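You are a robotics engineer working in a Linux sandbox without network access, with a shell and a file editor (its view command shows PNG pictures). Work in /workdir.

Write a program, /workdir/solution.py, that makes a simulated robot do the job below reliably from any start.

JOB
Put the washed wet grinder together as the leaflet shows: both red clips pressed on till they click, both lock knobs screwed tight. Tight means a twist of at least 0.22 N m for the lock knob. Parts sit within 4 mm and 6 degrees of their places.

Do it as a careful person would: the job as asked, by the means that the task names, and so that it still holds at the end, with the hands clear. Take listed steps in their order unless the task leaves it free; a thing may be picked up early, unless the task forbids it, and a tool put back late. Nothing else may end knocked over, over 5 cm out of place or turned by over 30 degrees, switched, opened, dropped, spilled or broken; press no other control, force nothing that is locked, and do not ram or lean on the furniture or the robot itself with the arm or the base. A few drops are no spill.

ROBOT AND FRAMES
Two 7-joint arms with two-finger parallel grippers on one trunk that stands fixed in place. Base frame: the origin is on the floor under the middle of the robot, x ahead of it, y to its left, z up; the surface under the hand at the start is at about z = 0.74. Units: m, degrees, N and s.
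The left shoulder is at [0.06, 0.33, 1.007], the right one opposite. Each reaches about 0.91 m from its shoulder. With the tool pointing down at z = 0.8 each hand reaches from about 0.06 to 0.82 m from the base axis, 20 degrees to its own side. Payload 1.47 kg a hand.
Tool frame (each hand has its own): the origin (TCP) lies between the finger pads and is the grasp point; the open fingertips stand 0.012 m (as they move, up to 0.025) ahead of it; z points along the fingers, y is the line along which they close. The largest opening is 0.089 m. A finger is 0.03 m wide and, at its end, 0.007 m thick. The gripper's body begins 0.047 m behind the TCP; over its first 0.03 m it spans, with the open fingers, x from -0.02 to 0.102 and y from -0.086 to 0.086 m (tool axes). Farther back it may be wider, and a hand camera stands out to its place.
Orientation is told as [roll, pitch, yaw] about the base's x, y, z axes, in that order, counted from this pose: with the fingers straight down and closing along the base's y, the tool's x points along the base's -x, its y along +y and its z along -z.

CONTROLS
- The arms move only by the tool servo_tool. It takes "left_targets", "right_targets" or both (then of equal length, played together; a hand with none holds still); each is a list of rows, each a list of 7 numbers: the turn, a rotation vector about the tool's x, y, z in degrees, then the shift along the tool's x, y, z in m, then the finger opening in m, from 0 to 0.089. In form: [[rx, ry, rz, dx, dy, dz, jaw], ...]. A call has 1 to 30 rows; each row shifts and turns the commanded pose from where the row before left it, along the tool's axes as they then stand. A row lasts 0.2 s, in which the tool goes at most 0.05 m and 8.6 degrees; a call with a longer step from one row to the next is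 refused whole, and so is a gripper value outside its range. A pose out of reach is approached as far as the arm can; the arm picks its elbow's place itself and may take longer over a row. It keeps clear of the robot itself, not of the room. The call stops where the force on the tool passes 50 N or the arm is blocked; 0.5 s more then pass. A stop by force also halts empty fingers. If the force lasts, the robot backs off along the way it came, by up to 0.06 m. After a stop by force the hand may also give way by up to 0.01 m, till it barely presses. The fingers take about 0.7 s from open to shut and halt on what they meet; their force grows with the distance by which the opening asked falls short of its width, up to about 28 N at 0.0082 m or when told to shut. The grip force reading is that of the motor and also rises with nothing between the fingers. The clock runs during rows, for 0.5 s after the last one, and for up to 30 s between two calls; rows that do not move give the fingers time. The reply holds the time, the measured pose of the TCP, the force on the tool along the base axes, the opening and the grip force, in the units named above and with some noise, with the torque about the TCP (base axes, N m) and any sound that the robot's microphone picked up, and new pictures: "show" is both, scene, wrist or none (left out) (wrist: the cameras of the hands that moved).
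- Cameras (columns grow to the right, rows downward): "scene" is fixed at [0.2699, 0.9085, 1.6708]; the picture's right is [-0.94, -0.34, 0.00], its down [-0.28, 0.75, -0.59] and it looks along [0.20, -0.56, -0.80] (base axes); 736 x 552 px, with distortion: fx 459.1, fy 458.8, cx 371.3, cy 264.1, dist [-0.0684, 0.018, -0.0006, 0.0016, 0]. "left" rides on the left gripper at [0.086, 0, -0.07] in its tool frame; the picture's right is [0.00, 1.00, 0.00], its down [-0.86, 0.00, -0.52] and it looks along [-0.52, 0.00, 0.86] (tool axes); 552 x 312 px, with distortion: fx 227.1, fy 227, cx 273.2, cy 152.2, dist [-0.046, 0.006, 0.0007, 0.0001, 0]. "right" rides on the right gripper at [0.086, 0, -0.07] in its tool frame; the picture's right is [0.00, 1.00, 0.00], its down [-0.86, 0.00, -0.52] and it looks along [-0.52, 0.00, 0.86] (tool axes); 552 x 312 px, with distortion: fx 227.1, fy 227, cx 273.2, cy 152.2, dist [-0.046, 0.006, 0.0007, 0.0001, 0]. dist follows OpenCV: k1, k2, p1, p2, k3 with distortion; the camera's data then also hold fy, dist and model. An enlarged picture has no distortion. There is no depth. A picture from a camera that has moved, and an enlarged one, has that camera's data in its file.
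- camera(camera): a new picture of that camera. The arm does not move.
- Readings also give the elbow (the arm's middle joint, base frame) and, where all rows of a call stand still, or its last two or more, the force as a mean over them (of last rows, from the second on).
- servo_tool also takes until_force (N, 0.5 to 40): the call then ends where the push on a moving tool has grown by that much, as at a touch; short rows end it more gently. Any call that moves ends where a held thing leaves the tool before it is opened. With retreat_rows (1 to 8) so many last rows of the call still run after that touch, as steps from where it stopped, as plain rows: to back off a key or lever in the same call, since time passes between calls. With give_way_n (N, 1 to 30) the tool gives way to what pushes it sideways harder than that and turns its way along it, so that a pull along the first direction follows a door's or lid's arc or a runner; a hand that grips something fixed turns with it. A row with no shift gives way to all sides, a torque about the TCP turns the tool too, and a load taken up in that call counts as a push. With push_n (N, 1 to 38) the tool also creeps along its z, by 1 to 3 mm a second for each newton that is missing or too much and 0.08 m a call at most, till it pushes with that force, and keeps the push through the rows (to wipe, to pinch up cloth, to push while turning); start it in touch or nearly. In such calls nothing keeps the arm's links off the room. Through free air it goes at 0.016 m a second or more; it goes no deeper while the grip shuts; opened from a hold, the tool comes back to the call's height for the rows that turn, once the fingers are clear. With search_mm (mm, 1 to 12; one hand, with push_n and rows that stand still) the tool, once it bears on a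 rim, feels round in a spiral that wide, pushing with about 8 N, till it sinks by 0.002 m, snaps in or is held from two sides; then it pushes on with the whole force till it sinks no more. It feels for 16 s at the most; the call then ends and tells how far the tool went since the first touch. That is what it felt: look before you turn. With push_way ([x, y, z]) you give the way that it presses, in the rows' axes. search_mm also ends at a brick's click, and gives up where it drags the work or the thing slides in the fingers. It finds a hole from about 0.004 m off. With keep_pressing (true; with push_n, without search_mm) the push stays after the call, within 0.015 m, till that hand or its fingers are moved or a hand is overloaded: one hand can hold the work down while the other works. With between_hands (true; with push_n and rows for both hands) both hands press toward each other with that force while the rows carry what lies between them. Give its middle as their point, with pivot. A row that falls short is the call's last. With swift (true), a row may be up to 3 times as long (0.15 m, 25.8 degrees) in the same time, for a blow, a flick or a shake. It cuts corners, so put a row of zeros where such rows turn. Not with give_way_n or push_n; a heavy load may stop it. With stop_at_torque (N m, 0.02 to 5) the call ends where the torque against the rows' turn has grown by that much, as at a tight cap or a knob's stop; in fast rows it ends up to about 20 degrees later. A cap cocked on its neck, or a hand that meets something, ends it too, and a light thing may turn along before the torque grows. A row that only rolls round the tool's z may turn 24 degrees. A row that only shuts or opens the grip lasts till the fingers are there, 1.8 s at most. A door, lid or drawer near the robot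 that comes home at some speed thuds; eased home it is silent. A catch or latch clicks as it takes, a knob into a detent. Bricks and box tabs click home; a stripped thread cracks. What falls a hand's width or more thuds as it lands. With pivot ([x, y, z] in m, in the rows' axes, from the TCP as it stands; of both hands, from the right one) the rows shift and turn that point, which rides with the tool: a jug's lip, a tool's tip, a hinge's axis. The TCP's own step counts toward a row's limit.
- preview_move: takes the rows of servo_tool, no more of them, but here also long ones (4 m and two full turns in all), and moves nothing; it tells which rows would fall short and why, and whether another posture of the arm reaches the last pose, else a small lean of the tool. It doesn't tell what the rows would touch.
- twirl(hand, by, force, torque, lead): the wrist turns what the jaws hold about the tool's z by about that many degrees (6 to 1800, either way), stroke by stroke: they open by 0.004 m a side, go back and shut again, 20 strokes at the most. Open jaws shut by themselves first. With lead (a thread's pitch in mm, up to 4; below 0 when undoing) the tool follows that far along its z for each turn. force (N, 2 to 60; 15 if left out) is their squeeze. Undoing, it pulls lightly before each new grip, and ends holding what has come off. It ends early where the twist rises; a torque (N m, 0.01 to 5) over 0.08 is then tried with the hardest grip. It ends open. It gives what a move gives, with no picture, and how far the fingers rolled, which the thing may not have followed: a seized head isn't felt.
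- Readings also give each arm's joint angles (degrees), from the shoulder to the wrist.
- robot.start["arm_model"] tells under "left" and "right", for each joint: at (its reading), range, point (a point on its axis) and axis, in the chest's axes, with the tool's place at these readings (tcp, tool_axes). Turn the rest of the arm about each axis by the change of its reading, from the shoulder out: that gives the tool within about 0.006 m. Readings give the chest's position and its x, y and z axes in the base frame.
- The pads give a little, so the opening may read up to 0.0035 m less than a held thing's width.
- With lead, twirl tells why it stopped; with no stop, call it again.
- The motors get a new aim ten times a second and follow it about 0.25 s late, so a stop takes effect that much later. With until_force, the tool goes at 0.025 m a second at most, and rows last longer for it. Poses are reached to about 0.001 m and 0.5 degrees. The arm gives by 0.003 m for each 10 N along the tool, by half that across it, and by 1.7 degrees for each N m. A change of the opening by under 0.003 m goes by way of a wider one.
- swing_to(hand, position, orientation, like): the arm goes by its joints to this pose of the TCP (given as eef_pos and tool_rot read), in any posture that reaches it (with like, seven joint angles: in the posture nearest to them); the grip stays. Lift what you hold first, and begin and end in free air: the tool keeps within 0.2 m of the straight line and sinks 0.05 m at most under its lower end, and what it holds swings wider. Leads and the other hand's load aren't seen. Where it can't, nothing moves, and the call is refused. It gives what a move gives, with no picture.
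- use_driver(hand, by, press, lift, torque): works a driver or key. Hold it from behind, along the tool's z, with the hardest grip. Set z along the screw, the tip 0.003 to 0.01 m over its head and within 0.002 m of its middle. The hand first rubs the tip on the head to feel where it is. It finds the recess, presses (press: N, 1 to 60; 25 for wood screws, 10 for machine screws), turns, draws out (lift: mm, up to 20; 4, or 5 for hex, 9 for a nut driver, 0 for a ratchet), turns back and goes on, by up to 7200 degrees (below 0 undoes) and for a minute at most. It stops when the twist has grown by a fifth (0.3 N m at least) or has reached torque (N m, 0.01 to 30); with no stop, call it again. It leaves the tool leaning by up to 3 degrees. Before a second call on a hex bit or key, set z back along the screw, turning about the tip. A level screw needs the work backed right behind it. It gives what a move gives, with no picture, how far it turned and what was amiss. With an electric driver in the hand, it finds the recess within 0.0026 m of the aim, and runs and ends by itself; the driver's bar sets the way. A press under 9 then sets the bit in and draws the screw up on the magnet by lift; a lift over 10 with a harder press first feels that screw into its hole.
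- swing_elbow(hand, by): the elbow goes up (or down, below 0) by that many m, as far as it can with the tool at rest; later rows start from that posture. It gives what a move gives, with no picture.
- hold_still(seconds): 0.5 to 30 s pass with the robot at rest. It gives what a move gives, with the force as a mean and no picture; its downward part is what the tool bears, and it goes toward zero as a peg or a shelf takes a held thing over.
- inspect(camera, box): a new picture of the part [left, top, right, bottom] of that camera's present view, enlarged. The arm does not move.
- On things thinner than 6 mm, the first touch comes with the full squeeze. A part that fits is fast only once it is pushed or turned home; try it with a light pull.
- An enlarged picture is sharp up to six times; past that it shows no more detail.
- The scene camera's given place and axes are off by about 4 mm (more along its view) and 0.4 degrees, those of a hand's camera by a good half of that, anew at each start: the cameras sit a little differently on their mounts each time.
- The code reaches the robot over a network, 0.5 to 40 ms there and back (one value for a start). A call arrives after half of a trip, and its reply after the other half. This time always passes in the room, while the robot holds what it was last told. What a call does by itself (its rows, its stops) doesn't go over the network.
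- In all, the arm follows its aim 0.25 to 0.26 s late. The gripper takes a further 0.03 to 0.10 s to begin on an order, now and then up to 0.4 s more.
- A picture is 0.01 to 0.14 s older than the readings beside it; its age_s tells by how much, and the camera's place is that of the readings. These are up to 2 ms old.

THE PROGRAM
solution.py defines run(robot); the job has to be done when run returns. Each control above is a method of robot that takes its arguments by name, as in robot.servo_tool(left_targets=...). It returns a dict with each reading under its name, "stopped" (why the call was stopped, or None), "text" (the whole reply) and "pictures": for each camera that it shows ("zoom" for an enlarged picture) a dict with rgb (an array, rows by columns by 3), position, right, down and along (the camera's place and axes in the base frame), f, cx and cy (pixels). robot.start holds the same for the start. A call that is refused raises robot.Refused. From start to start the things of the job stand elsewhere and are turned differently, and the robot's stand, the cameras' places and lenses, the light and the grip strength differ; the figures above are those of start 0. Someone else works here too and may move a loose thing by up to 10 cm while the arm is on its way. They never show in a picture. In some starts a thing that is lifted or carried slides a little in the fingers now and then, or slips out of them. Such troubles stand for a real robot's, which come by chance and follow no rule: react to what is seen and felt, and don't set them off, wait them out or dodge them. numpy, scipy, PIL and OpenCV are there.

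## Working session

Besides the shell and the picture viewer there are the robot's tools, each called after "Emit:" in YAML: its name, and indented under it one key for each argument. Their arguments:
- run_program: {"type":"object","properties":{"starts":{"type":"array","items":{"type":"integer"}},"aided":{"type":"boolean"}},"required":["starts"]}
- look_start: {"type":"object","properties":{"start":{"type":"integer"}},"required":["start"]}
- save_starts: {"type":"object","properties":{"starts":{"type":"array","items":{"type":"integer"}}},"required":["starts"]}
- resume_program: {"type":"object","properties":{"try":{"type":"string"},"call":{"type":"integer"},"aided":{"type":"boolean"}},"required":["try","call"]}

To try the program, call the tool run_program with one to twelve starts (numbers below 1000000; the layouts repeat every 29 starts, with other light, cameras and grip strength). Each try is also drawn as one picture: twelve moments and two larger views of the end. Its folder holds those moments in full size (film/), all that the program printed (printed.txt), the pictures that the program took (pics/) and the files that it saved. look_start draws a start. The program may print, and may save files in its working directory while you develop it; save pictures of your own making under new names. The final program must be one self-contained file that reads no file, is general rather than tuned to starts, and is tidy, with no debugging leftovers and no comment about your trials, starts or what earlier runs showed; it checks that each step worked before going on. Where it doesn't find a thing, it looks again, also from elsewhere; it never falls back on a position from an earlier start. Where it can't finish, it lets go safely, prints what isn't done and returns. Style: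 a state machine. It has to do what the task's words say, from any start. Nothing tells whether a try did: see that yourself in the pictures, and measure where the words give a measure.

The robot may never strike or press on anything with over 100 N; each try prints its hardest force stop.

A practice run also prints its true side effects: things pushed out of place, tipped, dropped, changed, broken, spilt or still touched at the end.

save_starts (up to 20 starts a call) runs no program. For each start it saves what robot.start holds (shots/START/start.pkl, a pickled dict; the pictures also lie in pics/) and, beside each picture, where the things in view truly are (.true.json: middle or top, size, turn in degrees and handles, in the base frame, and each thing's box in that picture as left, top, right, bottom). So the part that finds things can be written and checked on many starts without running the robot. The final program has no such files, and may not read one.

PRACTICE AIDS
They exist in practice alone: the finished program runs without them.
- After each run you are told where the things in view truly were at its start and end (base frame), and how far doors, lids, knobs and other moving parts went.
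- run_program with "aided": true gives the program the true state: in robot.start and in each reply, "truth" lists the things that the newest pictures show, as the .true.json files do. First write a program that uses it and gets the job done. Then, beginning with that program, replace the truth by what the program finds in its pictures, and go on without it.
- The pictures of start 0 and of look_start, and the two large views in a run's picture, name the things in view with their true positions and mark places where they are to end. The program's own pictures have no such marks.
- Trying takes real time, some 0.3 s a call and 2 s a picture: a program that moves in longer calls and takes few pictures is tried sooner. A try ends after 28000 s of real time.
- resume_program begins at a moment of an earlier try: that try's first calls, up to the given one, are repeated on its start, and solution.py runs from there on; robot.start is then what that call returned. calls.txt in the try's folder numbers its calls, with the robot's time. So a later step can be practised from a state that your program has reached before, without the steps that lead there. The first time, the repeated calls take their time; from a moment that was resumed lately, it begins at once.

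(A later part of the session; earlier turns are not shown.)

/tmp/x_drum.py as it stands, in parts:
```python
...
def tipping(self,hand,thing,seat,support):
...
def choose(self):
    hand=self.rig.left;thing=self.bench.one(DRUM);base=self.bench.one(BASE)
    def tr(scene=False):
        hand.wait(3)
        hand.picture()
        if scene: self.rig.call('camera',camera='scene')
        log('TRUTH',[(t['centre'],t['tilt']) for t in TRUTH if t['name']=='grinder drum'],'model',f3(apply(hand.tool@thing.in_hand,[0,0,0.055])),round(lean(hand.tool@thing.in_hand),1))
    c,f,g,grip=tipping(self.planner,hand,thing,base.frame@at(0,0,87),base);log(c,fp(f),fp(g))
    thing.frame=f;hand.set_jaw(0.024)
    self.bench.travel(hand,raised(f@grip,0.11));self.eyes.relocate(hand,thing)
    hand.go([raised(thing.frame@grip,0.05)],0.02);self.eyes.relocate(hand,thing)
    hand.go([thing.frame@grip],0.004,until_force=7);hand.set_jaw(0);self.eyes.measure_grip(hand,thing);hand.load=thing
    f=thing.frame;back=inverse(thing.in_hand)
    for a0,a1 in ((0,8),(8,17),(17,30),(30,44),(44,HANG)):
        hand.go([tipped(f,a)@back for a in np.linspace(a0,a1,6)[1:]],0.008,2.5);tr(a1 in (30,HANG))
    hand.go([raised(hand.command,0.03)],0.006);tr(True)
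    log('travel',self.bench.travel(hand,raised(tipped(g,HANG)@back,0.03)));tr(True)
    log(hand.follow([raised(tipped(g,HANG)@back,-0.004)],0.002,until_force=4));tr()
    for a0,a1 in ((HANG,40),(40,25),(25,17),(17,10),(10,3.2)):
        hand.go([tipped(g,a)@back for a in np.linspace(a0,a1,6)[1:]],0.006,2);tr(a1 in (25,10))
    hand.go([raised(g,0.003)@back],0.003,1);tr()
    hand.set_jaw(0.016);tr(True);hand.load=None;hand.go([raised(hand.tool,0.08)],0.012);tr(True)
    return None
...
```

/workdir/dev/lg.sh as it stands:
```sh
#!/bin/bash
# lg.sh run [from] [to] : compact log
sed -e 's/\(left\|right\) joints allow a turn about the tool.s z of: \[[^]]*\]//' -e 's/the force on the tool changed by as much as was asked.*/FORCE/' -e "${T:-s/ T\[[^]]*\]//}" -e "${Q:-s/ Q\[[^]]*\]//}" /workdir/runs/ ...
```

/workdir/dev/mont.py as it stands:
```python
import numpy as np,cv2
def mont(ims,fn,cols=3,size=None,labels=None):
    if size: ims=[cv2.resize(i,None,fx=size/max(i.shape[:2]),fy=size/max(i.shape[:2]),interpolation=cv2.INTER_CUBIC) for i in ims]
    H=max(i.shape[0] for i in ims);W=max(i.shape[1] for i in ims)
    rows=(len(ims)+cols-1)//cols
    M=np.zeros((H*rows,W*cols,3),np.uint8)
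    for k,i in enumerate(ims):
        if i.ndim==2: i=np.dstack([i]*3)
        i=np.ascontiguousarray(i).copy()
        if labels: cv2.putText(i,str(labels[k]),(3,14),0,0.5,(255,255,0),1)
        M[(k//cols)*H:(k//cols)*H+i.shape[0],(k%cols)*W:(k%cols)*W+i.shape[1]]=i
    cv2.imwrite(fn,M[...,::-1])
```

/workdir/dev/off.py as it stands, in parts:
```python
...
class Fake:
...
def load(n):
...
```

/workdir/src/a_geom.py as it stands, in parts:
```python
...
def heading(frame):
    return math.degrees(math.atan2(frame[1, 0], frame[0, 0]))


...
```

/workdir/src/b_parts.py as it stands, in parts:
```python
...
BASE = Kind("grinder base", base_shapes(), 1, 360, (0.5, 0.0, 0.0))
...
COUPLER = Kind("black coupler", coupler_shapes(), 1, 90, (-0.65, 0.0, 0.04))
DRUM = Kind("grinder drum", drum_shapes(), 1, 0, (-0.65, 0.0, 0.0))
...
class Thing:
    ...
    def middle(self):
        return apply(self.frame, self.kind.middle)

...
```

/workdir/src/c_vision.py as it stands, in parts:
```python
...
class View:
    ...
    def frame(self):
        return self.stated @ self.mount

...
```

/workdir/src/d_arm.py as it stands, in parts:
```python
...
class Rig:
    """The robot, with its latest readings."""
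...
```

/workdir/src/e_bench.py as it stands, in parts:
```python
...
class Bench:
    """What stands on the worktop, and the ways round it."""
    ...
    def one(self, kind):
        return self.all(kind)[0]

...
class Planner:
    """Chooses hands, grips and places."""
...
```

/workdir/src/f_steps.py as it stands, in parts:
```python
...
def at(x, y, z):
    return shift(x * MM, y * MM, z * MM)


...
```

```bash
cd /workdir; export OMP_NUM_THREADS=1 OPENBLAS_NUM_THREADS=1; cat > /tmp/t1.py <<'E'
exec(open('/workdir/dev/off.py').read())
log=print
def fp(F): return str((F[:3,3]*1000).round())+' h%.0f'%heading(F)
exec(open('/tmp/x_drum.py').read())
for n in range(15):
    V,things,_=load(n);rig=Rig(Fake(n));bench=Bench(rig);bench.things+=things;pl=Planner(bench)
    base=bench.one(BASE);c=bench.one(COUPLER);c.frame=base.frame@at(0,0,85);c.fitted=True
    t0=time.time();print('--',n,bench.one(DRUM).middle.round(2),base.frame[:2,3].round(2))
    r=tipping(pl,rig.left,bench.one(DRUM),base.frame@at(0,0,87),base);print(round(r[0],1),fp(r[1]),fp(r[2]),round(time.time()-t0,1))
E
python3 /tmp/t1.py 2>&1 | cut -c1-250
```

```text
-- 0 [0.32 0.51 0.8 ] [0.45 0.23]
A [(-6, np.float64(0.8)), (9, np.float64(0.6)), (54, np.float64(0.5)), (69, np.float64(0.3)), (84, np.float64(0.2)), (99, np.float64(0.3)), (114, np.float64(0.6)), (144, 0.6), (159, np.float64(0.1)), (174, np.float64(0.6))]
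B [(45, np.float64(0.2)), (135, np.float64(0.3))]
A [(-21, np.float64(0.3)), (-6, np.float64(0.6)), (9, np.float64(0.6)), (54, np.float64(0.5)), (69, np.float64(0.4)), (84, np.float64(0.6))]
B [(-165, np.float64(1.1))]
0.5 [319. 510. 740.] h159 [450. 231. 824.] h135 4.1
-- 1 [0.35 0.5  0.8 ] [0.45 0.23]
A [(-12, np.float64(0.3)), (3, np.float64(0.3)), (18, np.float64(0.4)), (33, np.float64(0.4)), (48, np.float64(0.3)), (63, np.float64(0.5)), (78, np.float64(1.0)), (108, 0.6), (123, 0.0), (138, 0.0), (153, np.float64(0.0)), (168, np.float64(0.4))]
B [(45, np.float64(0.2)), (135, np.float64(0.3))]
A [(-12, np.float64(0.1)), (3, np.float64(0.3)), (18, np.float64(0.4)), (33, np.float64(0.4)), (48, np.float64(0.3)), (63, np.float64(0.6)), (78, np.float64(1.3))]
B [(-165, np.float64(1.1))]
0.3 [349. 497. 740.] h138 [450. 231. 824.] h135 4.3
-- 2 [0.38 0.45 0.8 ] [0.5  0.18]
A [(-21, np.float64(0.8)), (-6, np.float64(0.7)), (9, np.float64(0.9)), (24, np.float64(0.9)), (39, np.float64(0.4)), (54, np.float64(0.1)), (69, np.float64(0.0)), (84, np.float64(0.2)), (99, 0.5), (129, 0.7), (144, np.float64(0.2)), (159, np.float64
B [(135, np.float64(0.3)), (150, np.float64(0.3)), (165, np.float64(0.5))]
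A [(-21, np.float64(0.6)), (-6, np.float64(0.7)), (9, np.float64(0.9)), (24, np.float64(0.9)), (39, np.float64(0.4)), (54, np.float64(0.2)), (69, np.float64(0.4))]
B [(150, np.float64(0.6)), (165, np.float64(0.5)), (-165, np.float64(1.1))]
0.5 [383. 450. 740.] h144 [500. 181. 824.] h150 4.1
-- 3 [0.42 0.53 0.8 ] [0.55 0.23]
A [(-24, np.float64(0.4)), (-9, np.float64(0.6)), (96, 0.7), (111, 0.6), (126, 0.6), (141, np.float64(0.1)), (156, np.float64(0.1)), (171, np.float64(0.2)), (-174, np.float64(0.8))]
B [(135, np.float64(0.3)), (150, np.float64(0.4)), (165, np.float64(0.3))]
A [(-39, 0.5), (-24, 0.0), (-9, np.float64(0.5)), (-129, np.float64(0.8)), (-114, np.float64(0.9))]
B [(165, np.float64(0.3)), (-165, np.float64(1.1))]
0.4 [415. 528. 740.] h156 [550. 231. 824.] h165 4.2
-- 4 [0.38 0.47 0.8 ] [0.5  0.18]
A [(-23, np.float64(0.9)), (-8, np.float64(1.2)), (7, np.float64(1.5)), (22, np.float64(1.1)), (37, np.float64(0.6)), (52, np.float64(0.1)), (67, np.float64(0.0)), (82, np.float64(0.0)), (97, 0.0), (112, 0.0), (127, 0.0), (142, np.float64(0.0)), (157
B [(135, np.float64(0.3)), (150, np.float64(0.3)), (165, np.float64(0.5))]
A [(-23, np.float64(0.6)), (-8, np.float64(1.1)), (7, np.float64(1.5)), (22, np.float64(1.1)), (37, np.float64(0.6)), (52, np.float64(0.2)), (67, np.float64(0.3))]
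B [(150, np.float64(0.6)), (165, np.float64(0.5)), (-165, np.float64(1.1))]
0.3 [384. 467. 740.] h127 [500. 181. 824.] h135 3.8
-- 5 [0.35 0.5  0.8 ] [0.5  0.18]
A [(-14, np.float64(1.0)), (1, np.float64(1.2)), (16, np.float64(1.1)), (31, np.float64(0.9)), (46, np.float64(0.5)), (61, np.float64(0.2)), (76, np.float64(0.1)), (91, np.float64(0.0)), (106, 0.0), (121, 0.0), (136, 0.0), (151, np.float64(0.0)), (16
B [(135, np.float64(0.3)), (150, np.float64(0.3)), (165, np.float64(0.5))]
A [(-89, np.float64(0.3)), (-74, 0.3), (-59, 0.2), (-44, 0.1), (-29, np.float64(0.5)), (-14, np.float64(0.8)), (1, np.float64(1.2)), (16, np.float64(1.1)), (31, np.float64(0.9)), (46, np.float64(0.5)), (61, np.float64(0.3)), (76, np.float64(0.4)), (-
B [(150, np.float64(0.6)), (165, np.float64(0.5)), (-165, np.float64(1.1))]
0.3 [352. 497. 740.] h136 [500. 181. 824.] h135 4.1
-- 6 [0.43 0.48 0.8 ] [0.55 0.23]
A [(127, np.float64(0.8)), (142, np.float64(0.1)), (157, np.float64(0.1)), (172, np.float64(0.5))]
B [(135, np.float64(0.3)), (150, np.float64(0.4)), (165, np.float64(0.3))]
A []
B [(165, np.float64(0.3)), (-165, np.float64(1.1))]
0.4 [430. 485. 740.] h157 [550. 231. 824.] h165 4.0
-- 7 [0.32 0.55 0.8 ] [0.45 0.28]
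A [(0, np.float64(0.4)), (15, np.float64(0.4)), (30, np.float64(0.5)), (45, np.float64(0.6)), (60, np.float64(1.2)), (75, np.float64(0.9)), (90, np.float64(0.3)), (105, np.float64(0.0)), (120, 0.0), (135, 0.0), (150, np.float64(0.0)), (165, np.float6
B [(45, np.float64(0.3)), (135, np.float64(0.2)), (150, np.float64(0.5))]
A [(-15, np.float64(0.1)), (0, np.float64(0.3)), (15, np.float64(0.4)), (30, np.float64(0.5)), (45, np.float64(0.6)), (60, np.float64(1.2)), (75, np.float64(1.0)), (90, np.float64(0.6))]
B [(45, np.float64(0.8)), (-165, np.float64(1.3))]
0.2 [323. 548. 740.] h135 [450. 281. 824.] h135 4.1
-- 8 [0.47 0.58 0.8 ] [0.6  0.28]
A [(102, 0.1), (117, 0.1), (132, np.float64(0.0)), (147, np.float64(0.0)), (162, np.float64(0.1)), (177, np.float64(0.4)), (-168, np.float64(1.0)), (-153, np.float64(0.5)), (-138, np.float64(0.8))]
B [(135, np.float64(0.3)), (150, np.float64(0.4)), (165, np.float64(0.2))]
A [(-33, np.float64(0.2)), (-153, np.float64(0.5)), (-138, np.float64(0.5)), (-123, np.float64(0.9))]
B [(165, np.float64(0.4)), (-165, np.float64(1.3))]
0.3 [469. 577. 740.] h147 [600. 281. 824.] h165 4.2
-- 9 [0.35 0.52 0.8 ] [0.45 0.23]
A [(-15, np.float64(0.5)), (0, np.float64(0.7)), (15, np.float64(0.8)), (30, np.float64(0.6)), (45, np.float64(0.3)), (60, np.float64(0.2)), (75, np.float64(0.1)), (90, np.float64(0.0)), (105, 0.0), (120, 0.0), (135, 0.0), (150, np.float64(0.0)), (16
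B [(45, np.float64(0.2)), (135, np.float64(0.3))]
A [(-30, np.float64(0.5)), (-15, np.float64(0.2)), (0, np.float64(0.7)), (15, np.float64(0.8)), (30, np.float64(0.6)), (45, np.float64(0.3)), (60, np.float64(0.2)), (75, np.float64(0.3))]
B [(-165, np.float64(1.1))]
0.3 [353. 515. 740.] h135 [450. 231. 824.] h135 4.1
-- 10 [0.34 0.51 0.8 ] [0.45 0.23]
A [(-15, np.float64(1.0)), (0, np.float64(0.9)), (15, np.float64(0.9)), (30, np.float64(0.9)), (45, np.float64(0.5)), (60, np.float64(0.3)), (75, np.float64(0.1)), (90, np.float64(0.1)), (105, 0.3), (120, 0.3), (135, 0.0), (150, np.float64(0.0)), (16
B [(45, np.float64(0.2)), (135, np.float64(0.3))]
A [(-30, np.float64(0.8)), (-15, np.float64(0.7)), (0, np.float64(0.8)), (15, np.float64(0.9)), (30, np.float64(0.9)), (45, np.float64(0.5)), (60, np.float64(0.3)), (75, np.float64(0.3))]
B [(-165, np.float64(1.1))]
0.3 [340. 510. 740.] h135 [450. 231. 824.] h135 4.0
-- 11 [0.36 0.48 0.8 ] [0.5  0.23]
A [(-2, np.float64(1.0)), (13, np.float64(1.6)), (58, np.float64(0.8)), (73, np.float64(0.1)), (88, np.float64(0.0)), (103, 1.2), (118, 0.0), (133, 0.0), (148, np.float64(0.0)), (163, np.float64(0.3))]
B [(135, np.float64(0.3)), (150, np.float64(0.3)), (165, np.float64(0.6))]
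A [(-2, np.float64(1.0)), (13, np.float64(1.6)), (58, np.float64(0.8)), (73, np.float64(0.4))]
B [(165, np.float64(0.6)), (-165, np.float64(1.0))]
0.3 [355. 477. 740.] h133 [500. 231. 824.] h135 3.8
-- 12 [0.37 0.48 0.8 ] [0.5  0.18]
A [(-21, np.float64(0.3)), (-6, np.float64(0.2)), (9, np.float64(0.2)), (24, np.float64(0.4)), (39, np.float64(0.3)), (54, np.float64(0.2)), (69, np.float64(0.7)), (84, np.float64(0.5)), (99, 0.1), (114, 0.0), (129, 0.0), (144, np.float64(0.0)), (159
B [(135, np.float64(0.3)), (150, np.float64(0.3)), (165, np.float64(0.5))]
A [(-51, 0.8), (-36, np.float64(0.1)), (-21, np.float64(0.0)), (-6, np.float64(0.1)), (9, np.float64(0.2)), (24, np.float64(0.4)), (39, np.float64(0.3)), (54, np.float64(0.2)), (69, np.float64(0.9))]
B [(150, np.float64(0.6)), (165, np.float64(0.5)), (-165, np.float64(1.1))]
0.3 [373. 485. 740.] h129 [500. 181. 824.] h135 4.2
-- 13 [0.5  0.57 0.8 ] [0.6  0.28]
A [(152, np.float64(0.4)), (167, np.float64(0.3)), (-178, np.float64(0.6)), (-163, np.float64(0.3)), (-148, np.float64(0.3))]
B [(135, np.float64(0.3)), (150, np.float64(0.4)), (165, np.float64(0.2))]
A [(-163, np.float64(0.9)), (-148, np.float64(0.3)), (-133, np.float64(1.5))]
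B [(165, np.float64(0.4)), (-165, np.float64(1.3))]
0.5 [495. 570. 740.] h167 [600. 281. 824.] h165 4.4
-- 14 [0.46 0.5  0.8 ] [0.6  0.18]
A [(81, 0.3), (96, 0.8), (111, 0.6), (126, np.float64(0.2)), (141, np.float64(0.0)), (156, np.float64(0.1)), (171, np.float64(0.4))]
B [(135, np.float64(0.5)), (150, np.float64(0.9)), (165, np.float64(0.5))]
A [(-99, np.float64(0.5)), (-84, np.float64(0.4)), (-69, 0.5), (-54, 0.2), (-39, 0.0), (-129, np.float64(0.5)), (-114, np.float64(0.5))]
B [(165, np.float64(0.5)), (-165, np.float64(1.2))]
0.5 [465. 495. 740.] h141 [600. 181. 824.] h135 4.0
```

```bash
cd /workdir; python3 dev/build.py --aided --resume 016_start4 10 --extra /tmp/x_drum.py
```

```text
resume at call 63 choose
```

Emit:
resume_program:
  try: "016_start4"
  call: 63
  aided: true

```text
start 4: the program ran to its end; ended at 178 s after 72 calls; force stops 0; side effects: wg drum is still touched; picture: runs/018_start4/film.png
truly, at the start (base frame, m): black coupler middle [0.316, 0.295, 0.748], turned 4.0 degrees; grinder drum middle [0.384, 0.467, 0.795], turned -98.0 degrees; white bush middle [0.338, 0.184, 0.746], turned -92.0 degrees; roller cradle middle [0.338, -0.214, 0.799], turned -91.0 degrees; roller stone middle [0.462, -0.119, 0.768], turned -89.0 degrees; green wiper middle [0.594, 0.679, 0.762], turned -21.0 degrees; roller stone middle [0.325, -0.015, 0.768], turned -35.0 degrees; green wiper middle [0.533, 0.729, 0.762], turned -159.0 degrees; drum lid middle [0.626, 0.471, 0.752], turned -90.0 degrees; lock arm middle [0.673, -0.159, 0.746], turned -16.0 degrees; red clip middle [0.307, 0.127, 0.749], turned 108.0 degrees; red clip middle [0.387, -0.095, 0.749], turned -76.0 degrees; lock knob middle [0.478, -0.238,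 0.751], turned -20.0 degrees; lock knob middle [0.596, -0.314, 0.751], turned 91.0 degrees; grinder base middle [0.5, 0.134, 0.864], turned -90.0 degrees; leaflet middle [0.854, 0.177, 0.873], turned -89.0 degrees
truly, at the end (base frame, m): black coupler middle [0.5, 0.179, 0.833], turned 0.0 degrees; grinder drum middle [0.414, 0.269, 0.943], turned -92.0 degrees; white bush middle [0.338, 0.184, 0.746], turned -92.0 degrees; roller cradle middle [0.338, -0.214, 0.799], turned -91.0 degrees; green wiper middle [0.594, 0.679, 0.762], turned -21.0 degrees; roller stone middle [0.325, -0.015, 0.768], turned -35.0 degrees; green wiper middle [0.533, 0.729, 0.762], turned -159.0 degrees; drum lid middle [0.626, 0.471, 0.752], turned -90.0 degrees; lock arm middle [0.673, -0.159, 0.746], turned -16.0 degrees; red clip middle [0.307, 0.127, 0.749], turned 108.0 degrees; red clip middle [0.387, -0.095, 0.749], turned -76.0 degrees; grinder base middle [0.5, 0.134, 0.864], turned -90.0 degrees; leaflet middle [0.854, 0.177, 0.873], turned -89.0 degrees
open seats 13 calls 135 real 192
```

```bash
cd /workdir; T=s/zzz// W=230 dev/lg.sh 018 6 | grep -v "^  [0-9]* t[0-9]* servo l n1 "
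```

```text
0.3157504489395794 [384.0 467.0 0.0] h127.0 l0.0 [500.9 180.1 83.9] h134.9 l0.0
  65 t96 servo l n7  p[444.5 385.9 206.9] F[0.5 -0.3 0.1] T[-1.0 -1.0 -2.0] w23.6 g0 
 relocate 0.2s True 0.44 [385.2 467.0 -0.0] h127.0 l0.0 true [384.0 467.0 0.0] h-98.0 l0.0 tilt0
  68 t98 servo l n5  p[446.2 387.1 148.4] F[0.3 -1.2 0.4] T[-4.0 2.0 1.0] w23.6 g0 
 relocate 0.2s True 0.43 [385.1 467.5 -0.0] h127.0 l0.0 true [384.0 467.0 0.0] h-98.0 l0.0 tilt0
  71 t102 servo l n13 {'until_force': 7} p[445.8 387.1 98.4] F[-0.2 0.4 0.2] T[1.0 3.0 2.0] w23.6 g0 
 measure_grip 0.1s 0.7 [386.0 466.0 -0.1] h128.7 l0.0 true [385.0 466.0 0.0] h-98.0 l0.0 tilt0
  75 t106 servo l n4  p[436.6 399.5 117.5] F[-2.0 -0.3 -4.4] T[8.0 15.0 3.0] w5.9 g20 
  76 t107 servo l n3  p[436.8 399.7 117.6] F[-1.7 0.4 -5.8] T[8.0 17.0 7.0] w5.9 g20 
TRUTH [([0.38, 0.472, 0.802], 8)] model [381.2 472.7 801.8] 7.9
  78 t108 servo l n4  p[424.1 414.7 137.9] F[0.5 -2.0 -4.6] T[5.0 19.0 10.0] w5.9 g19 
  79 t109 servo l n3  p[424.3 415.1 138.1] F[0.9 -2.3 -3.6] T[4.0 17.0 16.0] w5.9 g20 
TRUTH [([0.374, 0.48, 0.808], 17)] model [375.3 480.6 808.1] 16.8
  81 t111 servo l n7  p[402.0 442.1 171.8] F[1.2 -0.3 -4.2] T[12.0 2.0 -4.0] w5.9 g20 
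  82 t112 servo l n3  p[401.8 441.9 171.7] F[0.2 -0.6 -4.6] T[8.0 2.0 1.0] w5.6 g20 
TRUTH [([0.363, 0.494, 0.825], 30)] model [363.6 494.2 825.5] 29.7
  85 t114 servo l n7  p[372.7 478.8 198.6] F[-1.0 -0.5 -5.3] T[5.0 24.0 5.0] w6.1 g20 
  86 t116 servo l n3  p[372.8 478.5 198.5] F[-1.0 -0.5 -6.1] T[9.0 23.0 5.0] w6.1 g19 
TRUTH [([0.349, 0.512, 0.839], 44)] model [349.3 512.4 839.0] 43.9
  88 t118 servo l n7  p[341.6 517.6 212.9] F[1.1 -0.6 -9.4] T[1.0 7.0 0.0] w5.6 g20 
  89 t119 servo l n3  p[341.6 517.8 212.9] F[0.3 -1.6 -9.0] T[1.0 8.0 -1.0] w5.6 g20 
TRUTH [([0.334, 0.531, 0.847], 58)] model [334.2 531.0 846.5] 58.1
  92 t121 servo l n6  p[341.4 518.0 243.7] F[-0.4 0.9 -13.6] T[4.0 5.0 -1.0] w5.6 g20 
  93 t122 servo l n3  p[340.9 517.2 244.0] F[1.1 0.0 -12.1] T[-1.0 9.0 1.0] w5.6 g20 
TRUTH [([0.333, 0.531, 0.878], 58)] model [332.9 531.6 877.8] 58.0
travel False
  96 t124 servo l n3  p[340.7 517.8 244.2] F[0.5 -0.6 -12.8] T[2.0 10.0 2.0] w5.6 g20 
TRUTH [([0.333, 0.531, 0.878], 58)] model [333.2 531.5 877.8] 58.1
  99 t131 servo l n30 {'until_force': 4} p[361.6 462.7 253.9] F[-0.3 0.3 -12.5] T[1.0 5.0 2.0] w5.6 g20 
  100 t137 servo l n30 {'until_force': 4} p[382.4 406.9 263.6] F[0.4 0.9 -12.7] T[1.0 4.0 -2.0] w5.6 g20 
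  101 t144 servo l n30 {'until_force': 4} p[402.6 350.2 273.8] F[-0.6 0.6 -12.3] T[-1.0 6.0 1.0] w5.6 g20 
  102 t151 servo l n30 {'until_force': 4} p[423.0 295.9 283.4] F[-1.0 0.6 -11.5] T[3.0 5.0 2.0] w5.6 g20 stopped in row 30 (left hand): FORCE
stopped in row 30 (left hand): FORCE
  103 t153 servo l n3  p[423.9 296.0 284.1] F[-0.1 1.5 -12.4] T[0.0 7.0 -1.0] w5.6 g20 
TRUTH [([0.415, 0.308, 0.917], 58)] model [415.4 308.5 917.4] 58.3
  105 t157 servo l n24  p[458.9 228.4 295.7] F[-19.6 27.4 -6.6] T[80.0 59.0 -12.0] w15.3 g19 left hand out of reach, approached as far as the arm can: row 17 (row 17: the arm would meet the other arm; short by 0.005 m and 2.0 degr
  106 t158 servo l n3  p[458.8 228.6 295.4] F[-20.1 28.3 -6.4] T[84.0 60.0 -13.0] w14.0 g20 
TRUTH [([0.419, 0.273, 0.954], 39)] model [440.7 250.3 932.1] 51.1
  108 t159 servo l n20  p[459.5 228.0 295.4] F[-19.8 28.2 -7.1] T[88.0 65.0 -16.0] w14.0 g20 left hand out of reach, approached as far as the arm can: row 1 (row 1: the arm would meet the other arm; short by 0.005 m and 1.0 degree
  109 t160 servo l n3  p[459.5 228.0 295.4] F[-20.5 27.8 -5.2] T[85.0 62.0 -8.0] w14.0 g20 
TRUTH [([0.419, 0.272, 0.953], 39)] model [441.1 250.0 931.6] 51.1
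  112 t161 servo l n25  p[459.2 228.1 295.3] F[-20.8 28.3 -6.8] T[87.0 61.0 -11.0] w14.0 g20 left hand out of reach, approached as far as the arm can: row 1 (row 1: the arm would meet the other arm; short by 0.006 m and 1.0 degree
  113 t162 servo l n3  p[459.2 228.1 295.3] F[-21.1 28.0 -6.8] T[82.0 61.0 -11.0] w14.0 g19 
TRUTH [([0.419, 0.272, 0.953], 39)] model [441.1 250.0 931.6] 51.1
  115 t163 servo l n29  p[459.2 228.1 295.3] F[-19.9 28.5 -6.6] T[83.0 60.0 -15.0] w14.0 g20 left hand out of reach, approached as far as the arm can: row 1 (row 1: the arm would meet the other arm; short by 0.006 m and 1.0 degree
  116 t164 servo l n3  p[459.2 228.1 295.3] F[-21.0 27.6 -7.0] T[84.0 61.0 -8.0] w14.0 g20 
TRUTH [([0.419, 0.272, 0.953], 39)] model [441.0 250.0 931.6] 51.1
  119 t165 servo l n30  p[459.1 228.1 295.3] F[-20.7 28.2 -6.4] T[83.0 61.0 -14.0] w14.0 g20 left hand out of reach, approached as far as the arm can: row 1 (row 1: the arm would meet the other arm; short by 0.006 m and 1.0 degree
  120 t166 servo l n2  p[459.1 228.1 295.3] F[-20.9 28.0 -6.8] T[84.0 61.0 -10.0] w14.0 g20 left hand out of reach, approached as far as the arm can: row 1 (row 1: the arm would meet the other arm; short by 0.006 m and 2.0 degrees
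  121 t167 servo l n3  p[459.1 228.1 295.3] F[-21.2 27.3 -6.6] T[86.0 63.0 -11.0] w14.0 g20 
TRUTH [([0.419, 0.272, 0.953], 39)] model [441.0 250.0 931.6] 51.1
  123 t168 servo l n30  p[459.0 228.1 295.3] F[-19.4 27.6 -6.6] T[83.0 62.0 -11.0] w14.0 g20 left hand out of reach, approached as far as the arm can: row 1 (row 1: the arm would meet the other arm; short by 0.003 m and 1.0 degree
  124 t168 servo l n30  p[459.0 228.1 295.3] F[-21.0 27.1 -6.6] T[86.0 66.0 -16.0] w14.0 g20 left hand out of reach, approached as far as the arm can: row 1 (row 1: the arm would meet the other arm; short by 0.003 m and 1.0 degree
  125 t169 servo l n6  p[459.0 228.1 295.3] F[-20.8 27.1 -6.5] T[86.0 62.0 -11.0] w14.0 g20 left hand out of reach, approached as far as the arm can: row 2 (row 2: the arm would meet the other arm; short by 0.003 m and 1.0 degrees
  126 t170 servo l n3  p[459.4 227.8 295.7] F[-21.5 27.2 -7.6] T[82.0 66.0 -16.0] w14.1 g20 
TRUTH [([0.419, 0.273, 0.954], 39)] model [441.5 249.8 931.9] 51.1
  129 t175 servo l n3  p[459.8 224.9 289.4] F[-19.4 24.5 -11.2] T[53.0 44.0 -9.0] w22.3 g13 
TRUTH [([0.418, 0.269, 0.941], 49)] model [442.1 245.9 925.5] 51.5
  132 t176 servo l n7  p[457.0 226.2 292.2] F[-15.0 23.1 -15.1] T[68.0 43.0 1.0] w22.6 g14 left hand out of reach, approached as far as the arm can: row 2 (row 2: the arm would meet the other arm; short by 0.012 m and 0.0 degrees)
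  133 t178 servo l n3  p[456.7 226.3 291.1] F[-14.6 23.7 -15.1] T[55.0 43.0 3.0] w21.3 g12 
TRUTH [([0.414, 0.269, 0.943], 49)] model [437.4 247.1 927.8] 50.9
 5s black coupler right cost 3.0 pitch 12  from [500.0 179.9 84.9] h-90.0 l0.4 to [500.9 180.1 84.9] h-0.1 l0.0
```

View /workdir/runs/018_start4/film.png

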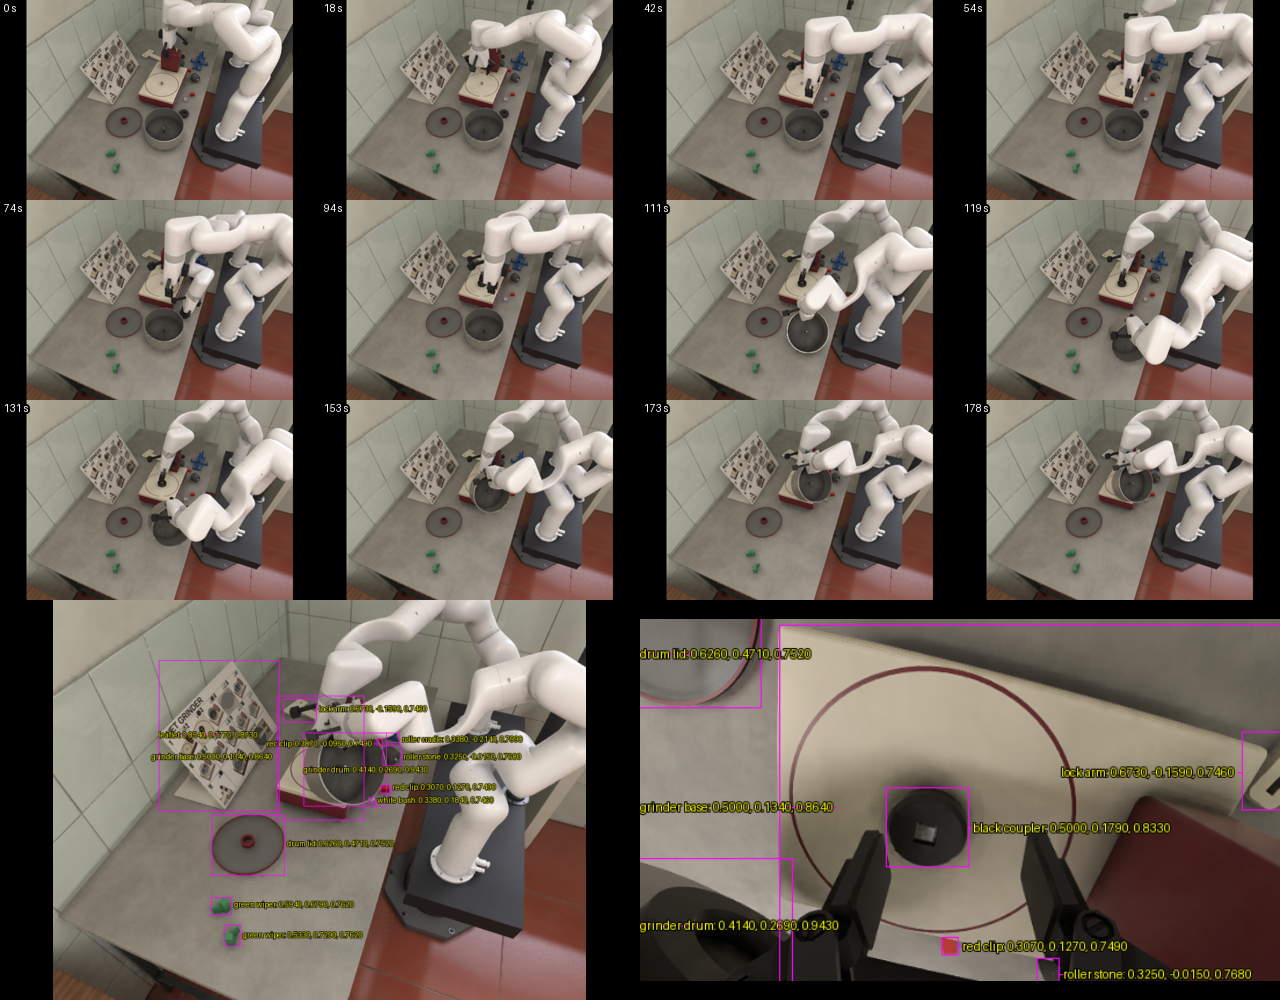

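```bash
cd /workdir; sed -i 's/    thing.frame=f;hand.set_jaw(0.024)/    self.bench.make_way(hand);thing.frame=f;hand.set_jaw(0.024)/; s/((0,8),(8,17),(17,30),(30,44),(44,HANG))/((0,17),(17,HANG))/' /tmp/x_drum.py; python3 dev/build.py --aided --resume 016_start4 10 --extra /tmp/x_drum.py
```

```text
resume at call 63 choose
```

Emit:
resume_program:
  try: "016_start4"
  call: 63
  aided: true

```text
start 4: the program ran to its end; ended at 158 s after 58 calls; force stops 0; side effects: none; picture: runs/019_start4/film.png
truly, at the start (base frame, m): black coupler middle [0.316, 0.295, 0.748], turned 4.0 degrees; grinder drum middle [0.384, 0.467, 0.795], turned -98.0 degrees; white bush middle [0.338, 0.184, 0.746], turned -92.0 degrees; roller cradle middle [0.338, -0.214, 0.799], turned -91.0 degrees; roller stone middle [0.462, -0.119, 0.768], turned -89.0 degrees; green wiper middle [0.594, 0.679, 0.762], turned -21.0 degrees; roller stone middle [0.325, -0.015, 0.768], turned -35.0 degrees; green wiper middle [0.533, 0.729, 0.762], turned -159.0 degrees; drum lid middle [0.626, 0.471, 0.752], turned -90.0 degrees; lock arm middle [0.673, -0.159, 0.746], turned -16.0 degrees; red clip middle [0.307, 0.127, 0.749], turned 108.0 degrees; red clip middle [0.387, -0.095, 0.749], turned -76.0 degrees; lock knob middle [0.478, -0.238, 0.751], turned -20.0 degrees; lock knob middle [0.596, -0.314, 0.751], turned 91.0 degrees; grinder base middle [0.5, 0.134, 0.864], turned -90.0 degrees; leaflet middle [0.854, 0.177, 0.873], turned -89.0 degrees
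truly, at the end (base frame, m): black coupler middle [0.5, 0.179, 0.833], turned 0.0 degrees; grinder drum middle [0.5, 0.18, 0.882], turned -91.0 degrees; white bush middle [0.338, 0.184, 0.746], turned -92.0 degrees; roller cradle middle [0.338, -0.214, 0.799], turned -91.0 degrees; roller stone middle [0.462, -0.119, 0.768], turned -89.0 degrees; green wiper middle [0.594, 0.679, 0.762], turned -21.0 degrees; roller stone middle [0.325, -0.015, 0.768], turned -35.0 degrees; green wiper middle [0.533, 0.729, 0.762], turned -159.0 degrees; drum lid middle [0.626, 0.471, 0.752], turned -90.0 degrees; lock arm middle [0.673, -0.159, 0.746], turned -16.0 degrees; red clip middle [0.307, 0.127, 0.749], turned 108.0 degrees; red clip middle [0.387, -0.095, 0.749], turned -76.0 degrees; lock knob middle [0.478, -0.238, 0.751], turned -20.0 degrees; lock knob middle [0.596, -0.314, 0.751], turned 91.0 degrees; grinder base middle [0.5, 0.134, 0.864], turned -90.0 degrees; leaflet middle [0.854, 0.177, 0.873], turned -89.0 degrees
open seats 13 calls 121 real 160
```

```bash
cd /workdir; T=s/zzz// W=230 dev/lg.sh 019 6 | grep -v "^  [0-9]* t[0-9]* servo l n1 "
```

```text
0.3157504489395794 [384.0 467.0 0.0] h127.0 l0.0 [500.9 180.1 83.9] h134.9 l0.0
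  64 t97 servo r n19  p[361.0 -440.3 359.6] F[-0.1 -0.4 0.0] T[0.0 2.0 -5.0] w63.6 g0 
  66 t100 servo l n7  p[444.0 386.7 208.4] F[-0.3 -0.5 -1.1] T[2.0 -3.0 -3.0] w23.5 g0 
 relocate 0.3s True 0.43 [385.1 466.9 -0.0] h127.0 l0.0 true [384.0 467.0 0.0] h-98.0 l0.0 tilt0
  69 t103 servo l n5  p[445.9 387.2 148.3] F[0.2 0.4 -0.8] T[-3.0 -4.0 4.0] w23.5 g0 
 relocate 0.3s True 0.45 [385.0 467.4 -0.0] h127.0 l0.0 true [384.0 467.0 0.0] h-98.0 l0.0 tilt0
  72 t107 servo l n13 {'until_force': 7} p[445.6 387.0 99.1] F[-0.2 0.4 1.0] T[-2.0 3.0 -1.0] w23.5 g0 
 measure_grip 0.1s 0.71 [385.5 466.2 -0.1] h128.3 l0.0 true [385.0 466.0 0.0] h-98.0 l0.0 tilt0
  76 t111 servo l n7  p[423.4 414.0 137.8] F[1.1 -1.2 -3.0] T[26.0 4.0 -19.0] w6.0 g20 
  77 t112 servo l n3  p[423.9 414.5 137.9] F[2.6 -2.6 -2.5] T[26.0 9.0 -8.0] w6.0 g20 
TRUTH [([0.374, 0.48, 0.807], 16)] model [374.8 480.1 807.6] 16.4
  79 t117 servo l n20  p[340.7 519.4 213.6] F[1.4 -0.8 -7.2] T[11.0 -2.0 1.0] w6.0 g19 
  80 t118 servo l n3  p[340.8 519.4 213.6] F[0.7 0.2 -8.6] T[11.0 3.0 0.0] w6.0 g20 
TRUTH [([0.333, 0.532, 0.847], 58)] model [333.3 532.5 846.4] 58.1
  83 t120 servo l n6  p[339.5 519.4 244.2] F[-0.2 -0.3 -13.0] T[2.0 3.0 -5.0] w6.0 g19 
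  84 t121 servo l n3  p[339.5 519.2 243.8] F[-0.9 -1.0 -13.0] T[1.0 8.0 -2.0] w6.0 g20 
TRUTH [([0.331, 0.531, 0.877], 58)] model [331.8 531.6 877.0] 58.2
  87 t125 servo l n15  p[451.1 229.4 330.5] F[0.0 0.2 -13.5] T[4.0 2.0 -2.0] w6.0 g20 
travel True
  88 t126 servo l n3  p[451.1 229.4 330.4] F[-0.8 -1.1 -12.6] T[4.0 6.0 1.0] w6.0 g20 
TRUTH [([0.441, 0.24, 0.963], 58)] model [442.0 241.0 963.3] 58.1
  91 t131 servo l n18 {'until_force': 4} p[449.4 227.1 298.4] F[0.1 -0.3 -9.4] T[9.0 10.0 -2.0] w6.0 g20 
None
  92 t132 servo l n3  p[449.4 227.1 298.4] F[0.0 0.1 -9.3] T[9.0 14.0 -1.0] w6.0 g20 
TRUTH [([0.439, 0.238, 0.931], 58)] model [440.0 239.0 931.6] 58.0
  94 t135 servo l n12  p[495.8 181.5 277.6] F[-0.1 -0.9 -1.2] T[20.0 36.0 8.0] w6.0 g20 
  95 t136 servo l n3  p[495.6 181.4 277.6] F[0.8 -1.6 -2.4] T[22.0 35.0 5.0] w6.0 g20 
TRUTH [([0.463, 0.216, 0.92], 40)] model [463.6 216.2 920.5] 39.8
  97 t139 servo l n10  p[528.3 148.8 244.9] F[1.1 -2.0 -0.4] T[32.0 37.0 10.0] w6.0 g20 
  98 t140 servo l n3  p[528.3 148.9 244.9] F[1.5 -2.4 -1.8] T[27.0 38.0 10.0] w6.0 g20 
TRUTH [([0.478, 0.2, 0.904], 25)] model [479.3 200.1 904.1] 24.7
  101 t142 servo l n6  p[542.9 134.6 223.3] F[-0.1 -1.5 -2.4] T[38.0 48.0 11.0] w6.0 g20 
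  102 t143 servo l n3  p[542.8 134.5 223.2] F[-0.5 -1.7 -2.0] T[39.0 47.0 8.0] w6.0 g20 
TRUTH [([0.485, 0.193, 0.892], 16)] model [486.1 193.8 892.4] 16.6
  104 t144 servo l n4  p[555.7 122.6 208.5] F[-2.0 1.4 -3.4] T[28.0 36.0 6.0] w6.0 g20 
  105 t146 servo l n3  p[555.8 122.6 208.5] F[-1.5 1.7 -2.7] T[31.0 42.0 12.0] w6.0 g20 
TRUTH [([0.493, 0.187, 0.888], 10)] model [493.9 187.1 888.2] 10.0
  108 t147 servo l n4  p[565.1 113.2 192.7] F[-3.5 1.3 -1.4] T[24.0 35.0 9.0] w6.0 g20 
  109 t148 servo l n3  p[565.3 113.1 192.8] F[-2.9 2.1 -0.2] T[34.0 42.0 15.0] w6.0 g20 
TRUTH [([0.498, 0.182, 0.883], 3)] model [499.0 181.9 883.5] 3.3
  111 t150 servo l n4  p[569.2 108.8 187.2] F[-4.9 1.3 -0.1] T[18.0 35.0 13.0] w6.0 g20 
  112 t151 servo l n3  p[569.3 108.7 187.2] F[-3.2 2.6 -0.4] T[22.0 36.0 14.0] w6.0 g20 
TRUTH [([0.5, 0.18, 0.882], 0)] model [501.0 180.2 882.5] 0.3
  115 t155 servo l n3  p[569.4 109.6 184.6] F[-0.2 -0.5 -0.3] T[2.0 -3.0 2.0] w15.9 g0 
TRUTH [([0.5, 0.18, 0.882], 0)] model [501.5 180.5 879.5] 0.6
  118 t157 servo l n7  p[568.4 108.9 260.7] F[0.2 -0.3 0.8] T[0.0 -1.0 -2.0] w15.9 g0 
  119 t158 servo l n3  p[568.4 109.0 260.6] F[-0.1 -0.3 -0.4] T[-2.0 0.0 -3.0] w15.9 g0 
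TRUTH [([0.5, 0.18, 0.882], 0)] model [501.6 180.2 954.5] 1.1
 4s black coupler right cost 3.0 pitch 12  from [500.0 179.9 84.9] h-90.0 l0.4 to [500.9 180.1 84.9] h-0.1 l0.0
```

```bash
cd /workdir; for r in 016_start2 016_start10; do echo $r; grep -E "calibrate|^ [0-9]+s |relocate|measure_" runs/$r/log.txt | cut -c1-190 | sed -e 's/measure_//' -e 's/ [0-9.]*s / /' ; done | awk 'NR<=3 || /right/{p=1} /left cost/{p=0} p' | head -60
```

```text
016_start2
== calibrate #1 n0 real 0
 calibrate True [0.46 0.82 0.45 0.84 0.49 0.83 0.41 0.8  0.75 0.82] mount [-0.0 -2.0 1.5][0.0 -0.0 0.2] base [500.1 178.5 -0.0] h-90.1 l0.1 true [500.0 179.0 0.0] h-90.0 l0.0 tilt0
 calibrate True [0.48 0.82 0.5  0.78 0.84] mount [0.3 -1.0 1.7][0.1 -0.1 0.0] base [500.1 178.5 -0.0] h-90.1 l0.1 true [500.0 179.0 0.0] h-90.0 l0.0 tilt0
 black coupler right cost 3.0 pitch 12  from [310.0 290.0 0.0] h-78.0 l0.0 to [500.2 178.6 85.0] h-90.1 l0.1
 relocate True 0.82 [311.2 288.6 -0.0] h-78.1 l0.0 true [310.0 290.0 0.0] h-78.0 l0.0 tilt0
 relocate True 0.84 [311.2 288.8 -0.0] h-78.1 l0.0 true [310.0 290.0 0.0] h-78.0 l0.0 tilt0
 grip 0.81 [311.9 287.9 -0.0] h-78.2 l0.0 true [310.0 289.0 0.0] h-78.0 l0.0 tilt0
 slide [0.75 0.73] slide [-0.0 0.0 -0.0][-0.0 -0.0 0.0] at [500.8 177.9 118.7] h-90.2 l0.3 true [500.0 179.0 119.0] h-90.0 l0.0 tilt0
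 support [0.92 0.91] [500.1 178.5 -0.0] h-90.1 l0.1 true [500.0 179.0 0.0] h-90.0 l0.0 tilt0
 fitted 0.8 [500.1 177.9 85.0] h-90.0 l0.5 true [500.0 179.0 85.0] h-90.0 l0.0 tilt0
 roller stone right cost 3.1 pitch 0  from [487.0 -235.0 0.0] h84.0 l0.0 to [501.4 129.7 113.7] h89.6 l0.3
 relocate True 0.5 [488.2 -235.1 -0.0] h83.3 l0.0 true [487.0 -235.0 0.0] h84.0 l0.0 tilt0
 relocate True 0.49 [488.2 -235.0 -0.0] h83.0 l0.0 true [487.0 -235.0 0.0] h84.0 l0.0 tilt0
 grip 0.51 [490.2 -235.5 -0.1] h83.3 l0.0 true [489.0 -236.0 0.0] h83.0 l0.0 tilt1
 slide [0.52 0.55] slide [0.5 -0.3 -0.8][-0.1 0.2 -0.9] at [503.2 130.2 178.2] h88.5 l0.3 true [502.0 131.0 179.0] h89.0 l0.0 tilt1
 support [0.83 0.74] [502.1 180.0 119.9] h-90.4 l0.4 true [501.0 180.0 120.0] h-90.0 l0.0 tilt0
 fitted 0.56 [500.9 129.5 112.4] h90.0 l0.7 true [500.0 131.0 114.0] h90.0 l0.0 tilt0
 red clip right cost 4.4 pitch 24  from [357.0 25.0 0.0] h156.0 l0.0 to [502.8 258.1 165.4] h-90.9 l0.4
 relocate True 0.77 [356.9 23.1 -0.0] h156.3 l0.0 true [357.0 25.0 0.0] h156.0 l0.0 tilt0
 relocate True 0.77 [357.1 23.3 -0.0] h156.0 l0.0 true [357.0 25.0 0.0] h156.0 l0.0 tilt0
 grip 0.79 [356.6 21.8 -0.0] h156.1 l0.0 true [356.0 24.0 0.0] h156.0 l0.0 tilt0
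 slide [0.84 0.81] slide [-0.0 0.0 -0.0][-0.0 0.0 -0.0] at [502.5 259.5 202.2] h-91.0 l0.3 true [501.0 259.0 202.0] h-91.0 l0.0 tilt0
 support [0.34 0.48] [501.2 181.0 119.8] h-89.9 l1.3 true [501.0 180.0 120.0] h-90.0 l0.0 tilt0
 fitted 0.14 [502.6 261.4 170.0] h-95.0 l5.2 true [453.0 206.0 114.0] h112.0 l0.0 tilt90
 lock arm right cost 0.8 pitch 0  from [688.0 -259.3 0.0] h115.0 l0.0 to [500.4 178.7 222.0] h-90.1 l0.1
 relocate True 0.77 [688.7 -262.0 0.0] h115.2 l0.0 true [688.0 -259.3 0.0] h115.0 l0.0 tilt0
 relocate True 0.78 [689.0 -262.0 -0.0] h115.2 l0.0 true [688.0 -259.3 0.0] h115.0 l0.0 tilt0
 grip 0.92 [688.4 -263.0 -0.1] h115.3 l0.1 true [687.0 -260.3 0.0] h115.0 l0.0 tilt0
 slide [0.9  0.87] slide [-0.0 0.0 -0.0][0.0 -0.0 0.0] at [500.1 176.7 270.6] h-90.3 l0.3 true [499.0 174.5 270.0] h-90.0 l0.0 tilt0
 support [0.79 0.78] [500.1 178.5 -0.0] h-90.1 l0.1 true [500.0 179.0 0.0] h-90.0 l0.0 tilt0
 fitted 0.19 [498.6 176.9 247.8] h-90.0 l0.9 true [501.0 178.5 221.0] h-90.0 l0.0 tilt0
016_start10
== calibrate #1 n0 real 0
 calibrate True [0.49 0.85 0.57 0.83 0.49 0.82 0.35 0.79 0.79 0.83] mount [-0.9 0.2 -1.4][-0.1 0.1 -0.2] base [449.5 229.3 0.3] h-90.0 l0.0 true [450.0 229.0 0.0] h-90.0 l0.0 tilt0
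 calibrate True [0.54 0.83 0.5  0.83 0.32 0.82] mount [-2.9 -2.8 1.4][-0.2 0.1 -0.1] base [449.5 229.3 0.3] h-90.0 l0.0 true [450.0 229.0 0.0] h-90.0 l0.0 tilt0
 black coupler right cost 2.2 pitch 0  from [261.0 284.0 0.0] h174.0 l0.0 to [449.4 229.3 85.3] h180.0 l0.0
 relocate True 0.72 [262.0 284.1 0.0] h174.0 l0.0 true [261.0 284.0 0.0] h174.0 l0.0 tilt0
 relocate True 0.78 [261.4 284.2 0.0] h174.1 l0.0 true [261.0 284.0 0.0] h174.0 l0.0 tilt0
 grip 0.76 [261.7 284.5 0.1] h174.0 l0.1 true [261.0 284.0 0.0] h174.0 l0.0 tilt0
 slide [0.79 0.75] slide [-0.0 0.0 -0.0][0.0 0.0 0.0] at [449.3 228.9 120.7] h179.6 l0.4 true [449.0 228.0 120.0] h180.0 l0.0 tilt1
 support [0.71 0.84] [449.5 229.3 0.3] h-90.0 l0.0 true [450.0 229.0 0.0] h-90.0 l0.0 tilt0
 fitted 0.85 [450.2 230.1 85.3] h-179.5 l0.4 true [449.0 229.0 85.0] h-180.0 l0.0 tilt0
 white bush right cost 4.9 pitch 12  from [268.0 367.0 0.0] h-94.0 l0.0 to [448.8 228.4 113.9] h-135.0 l0.3
```

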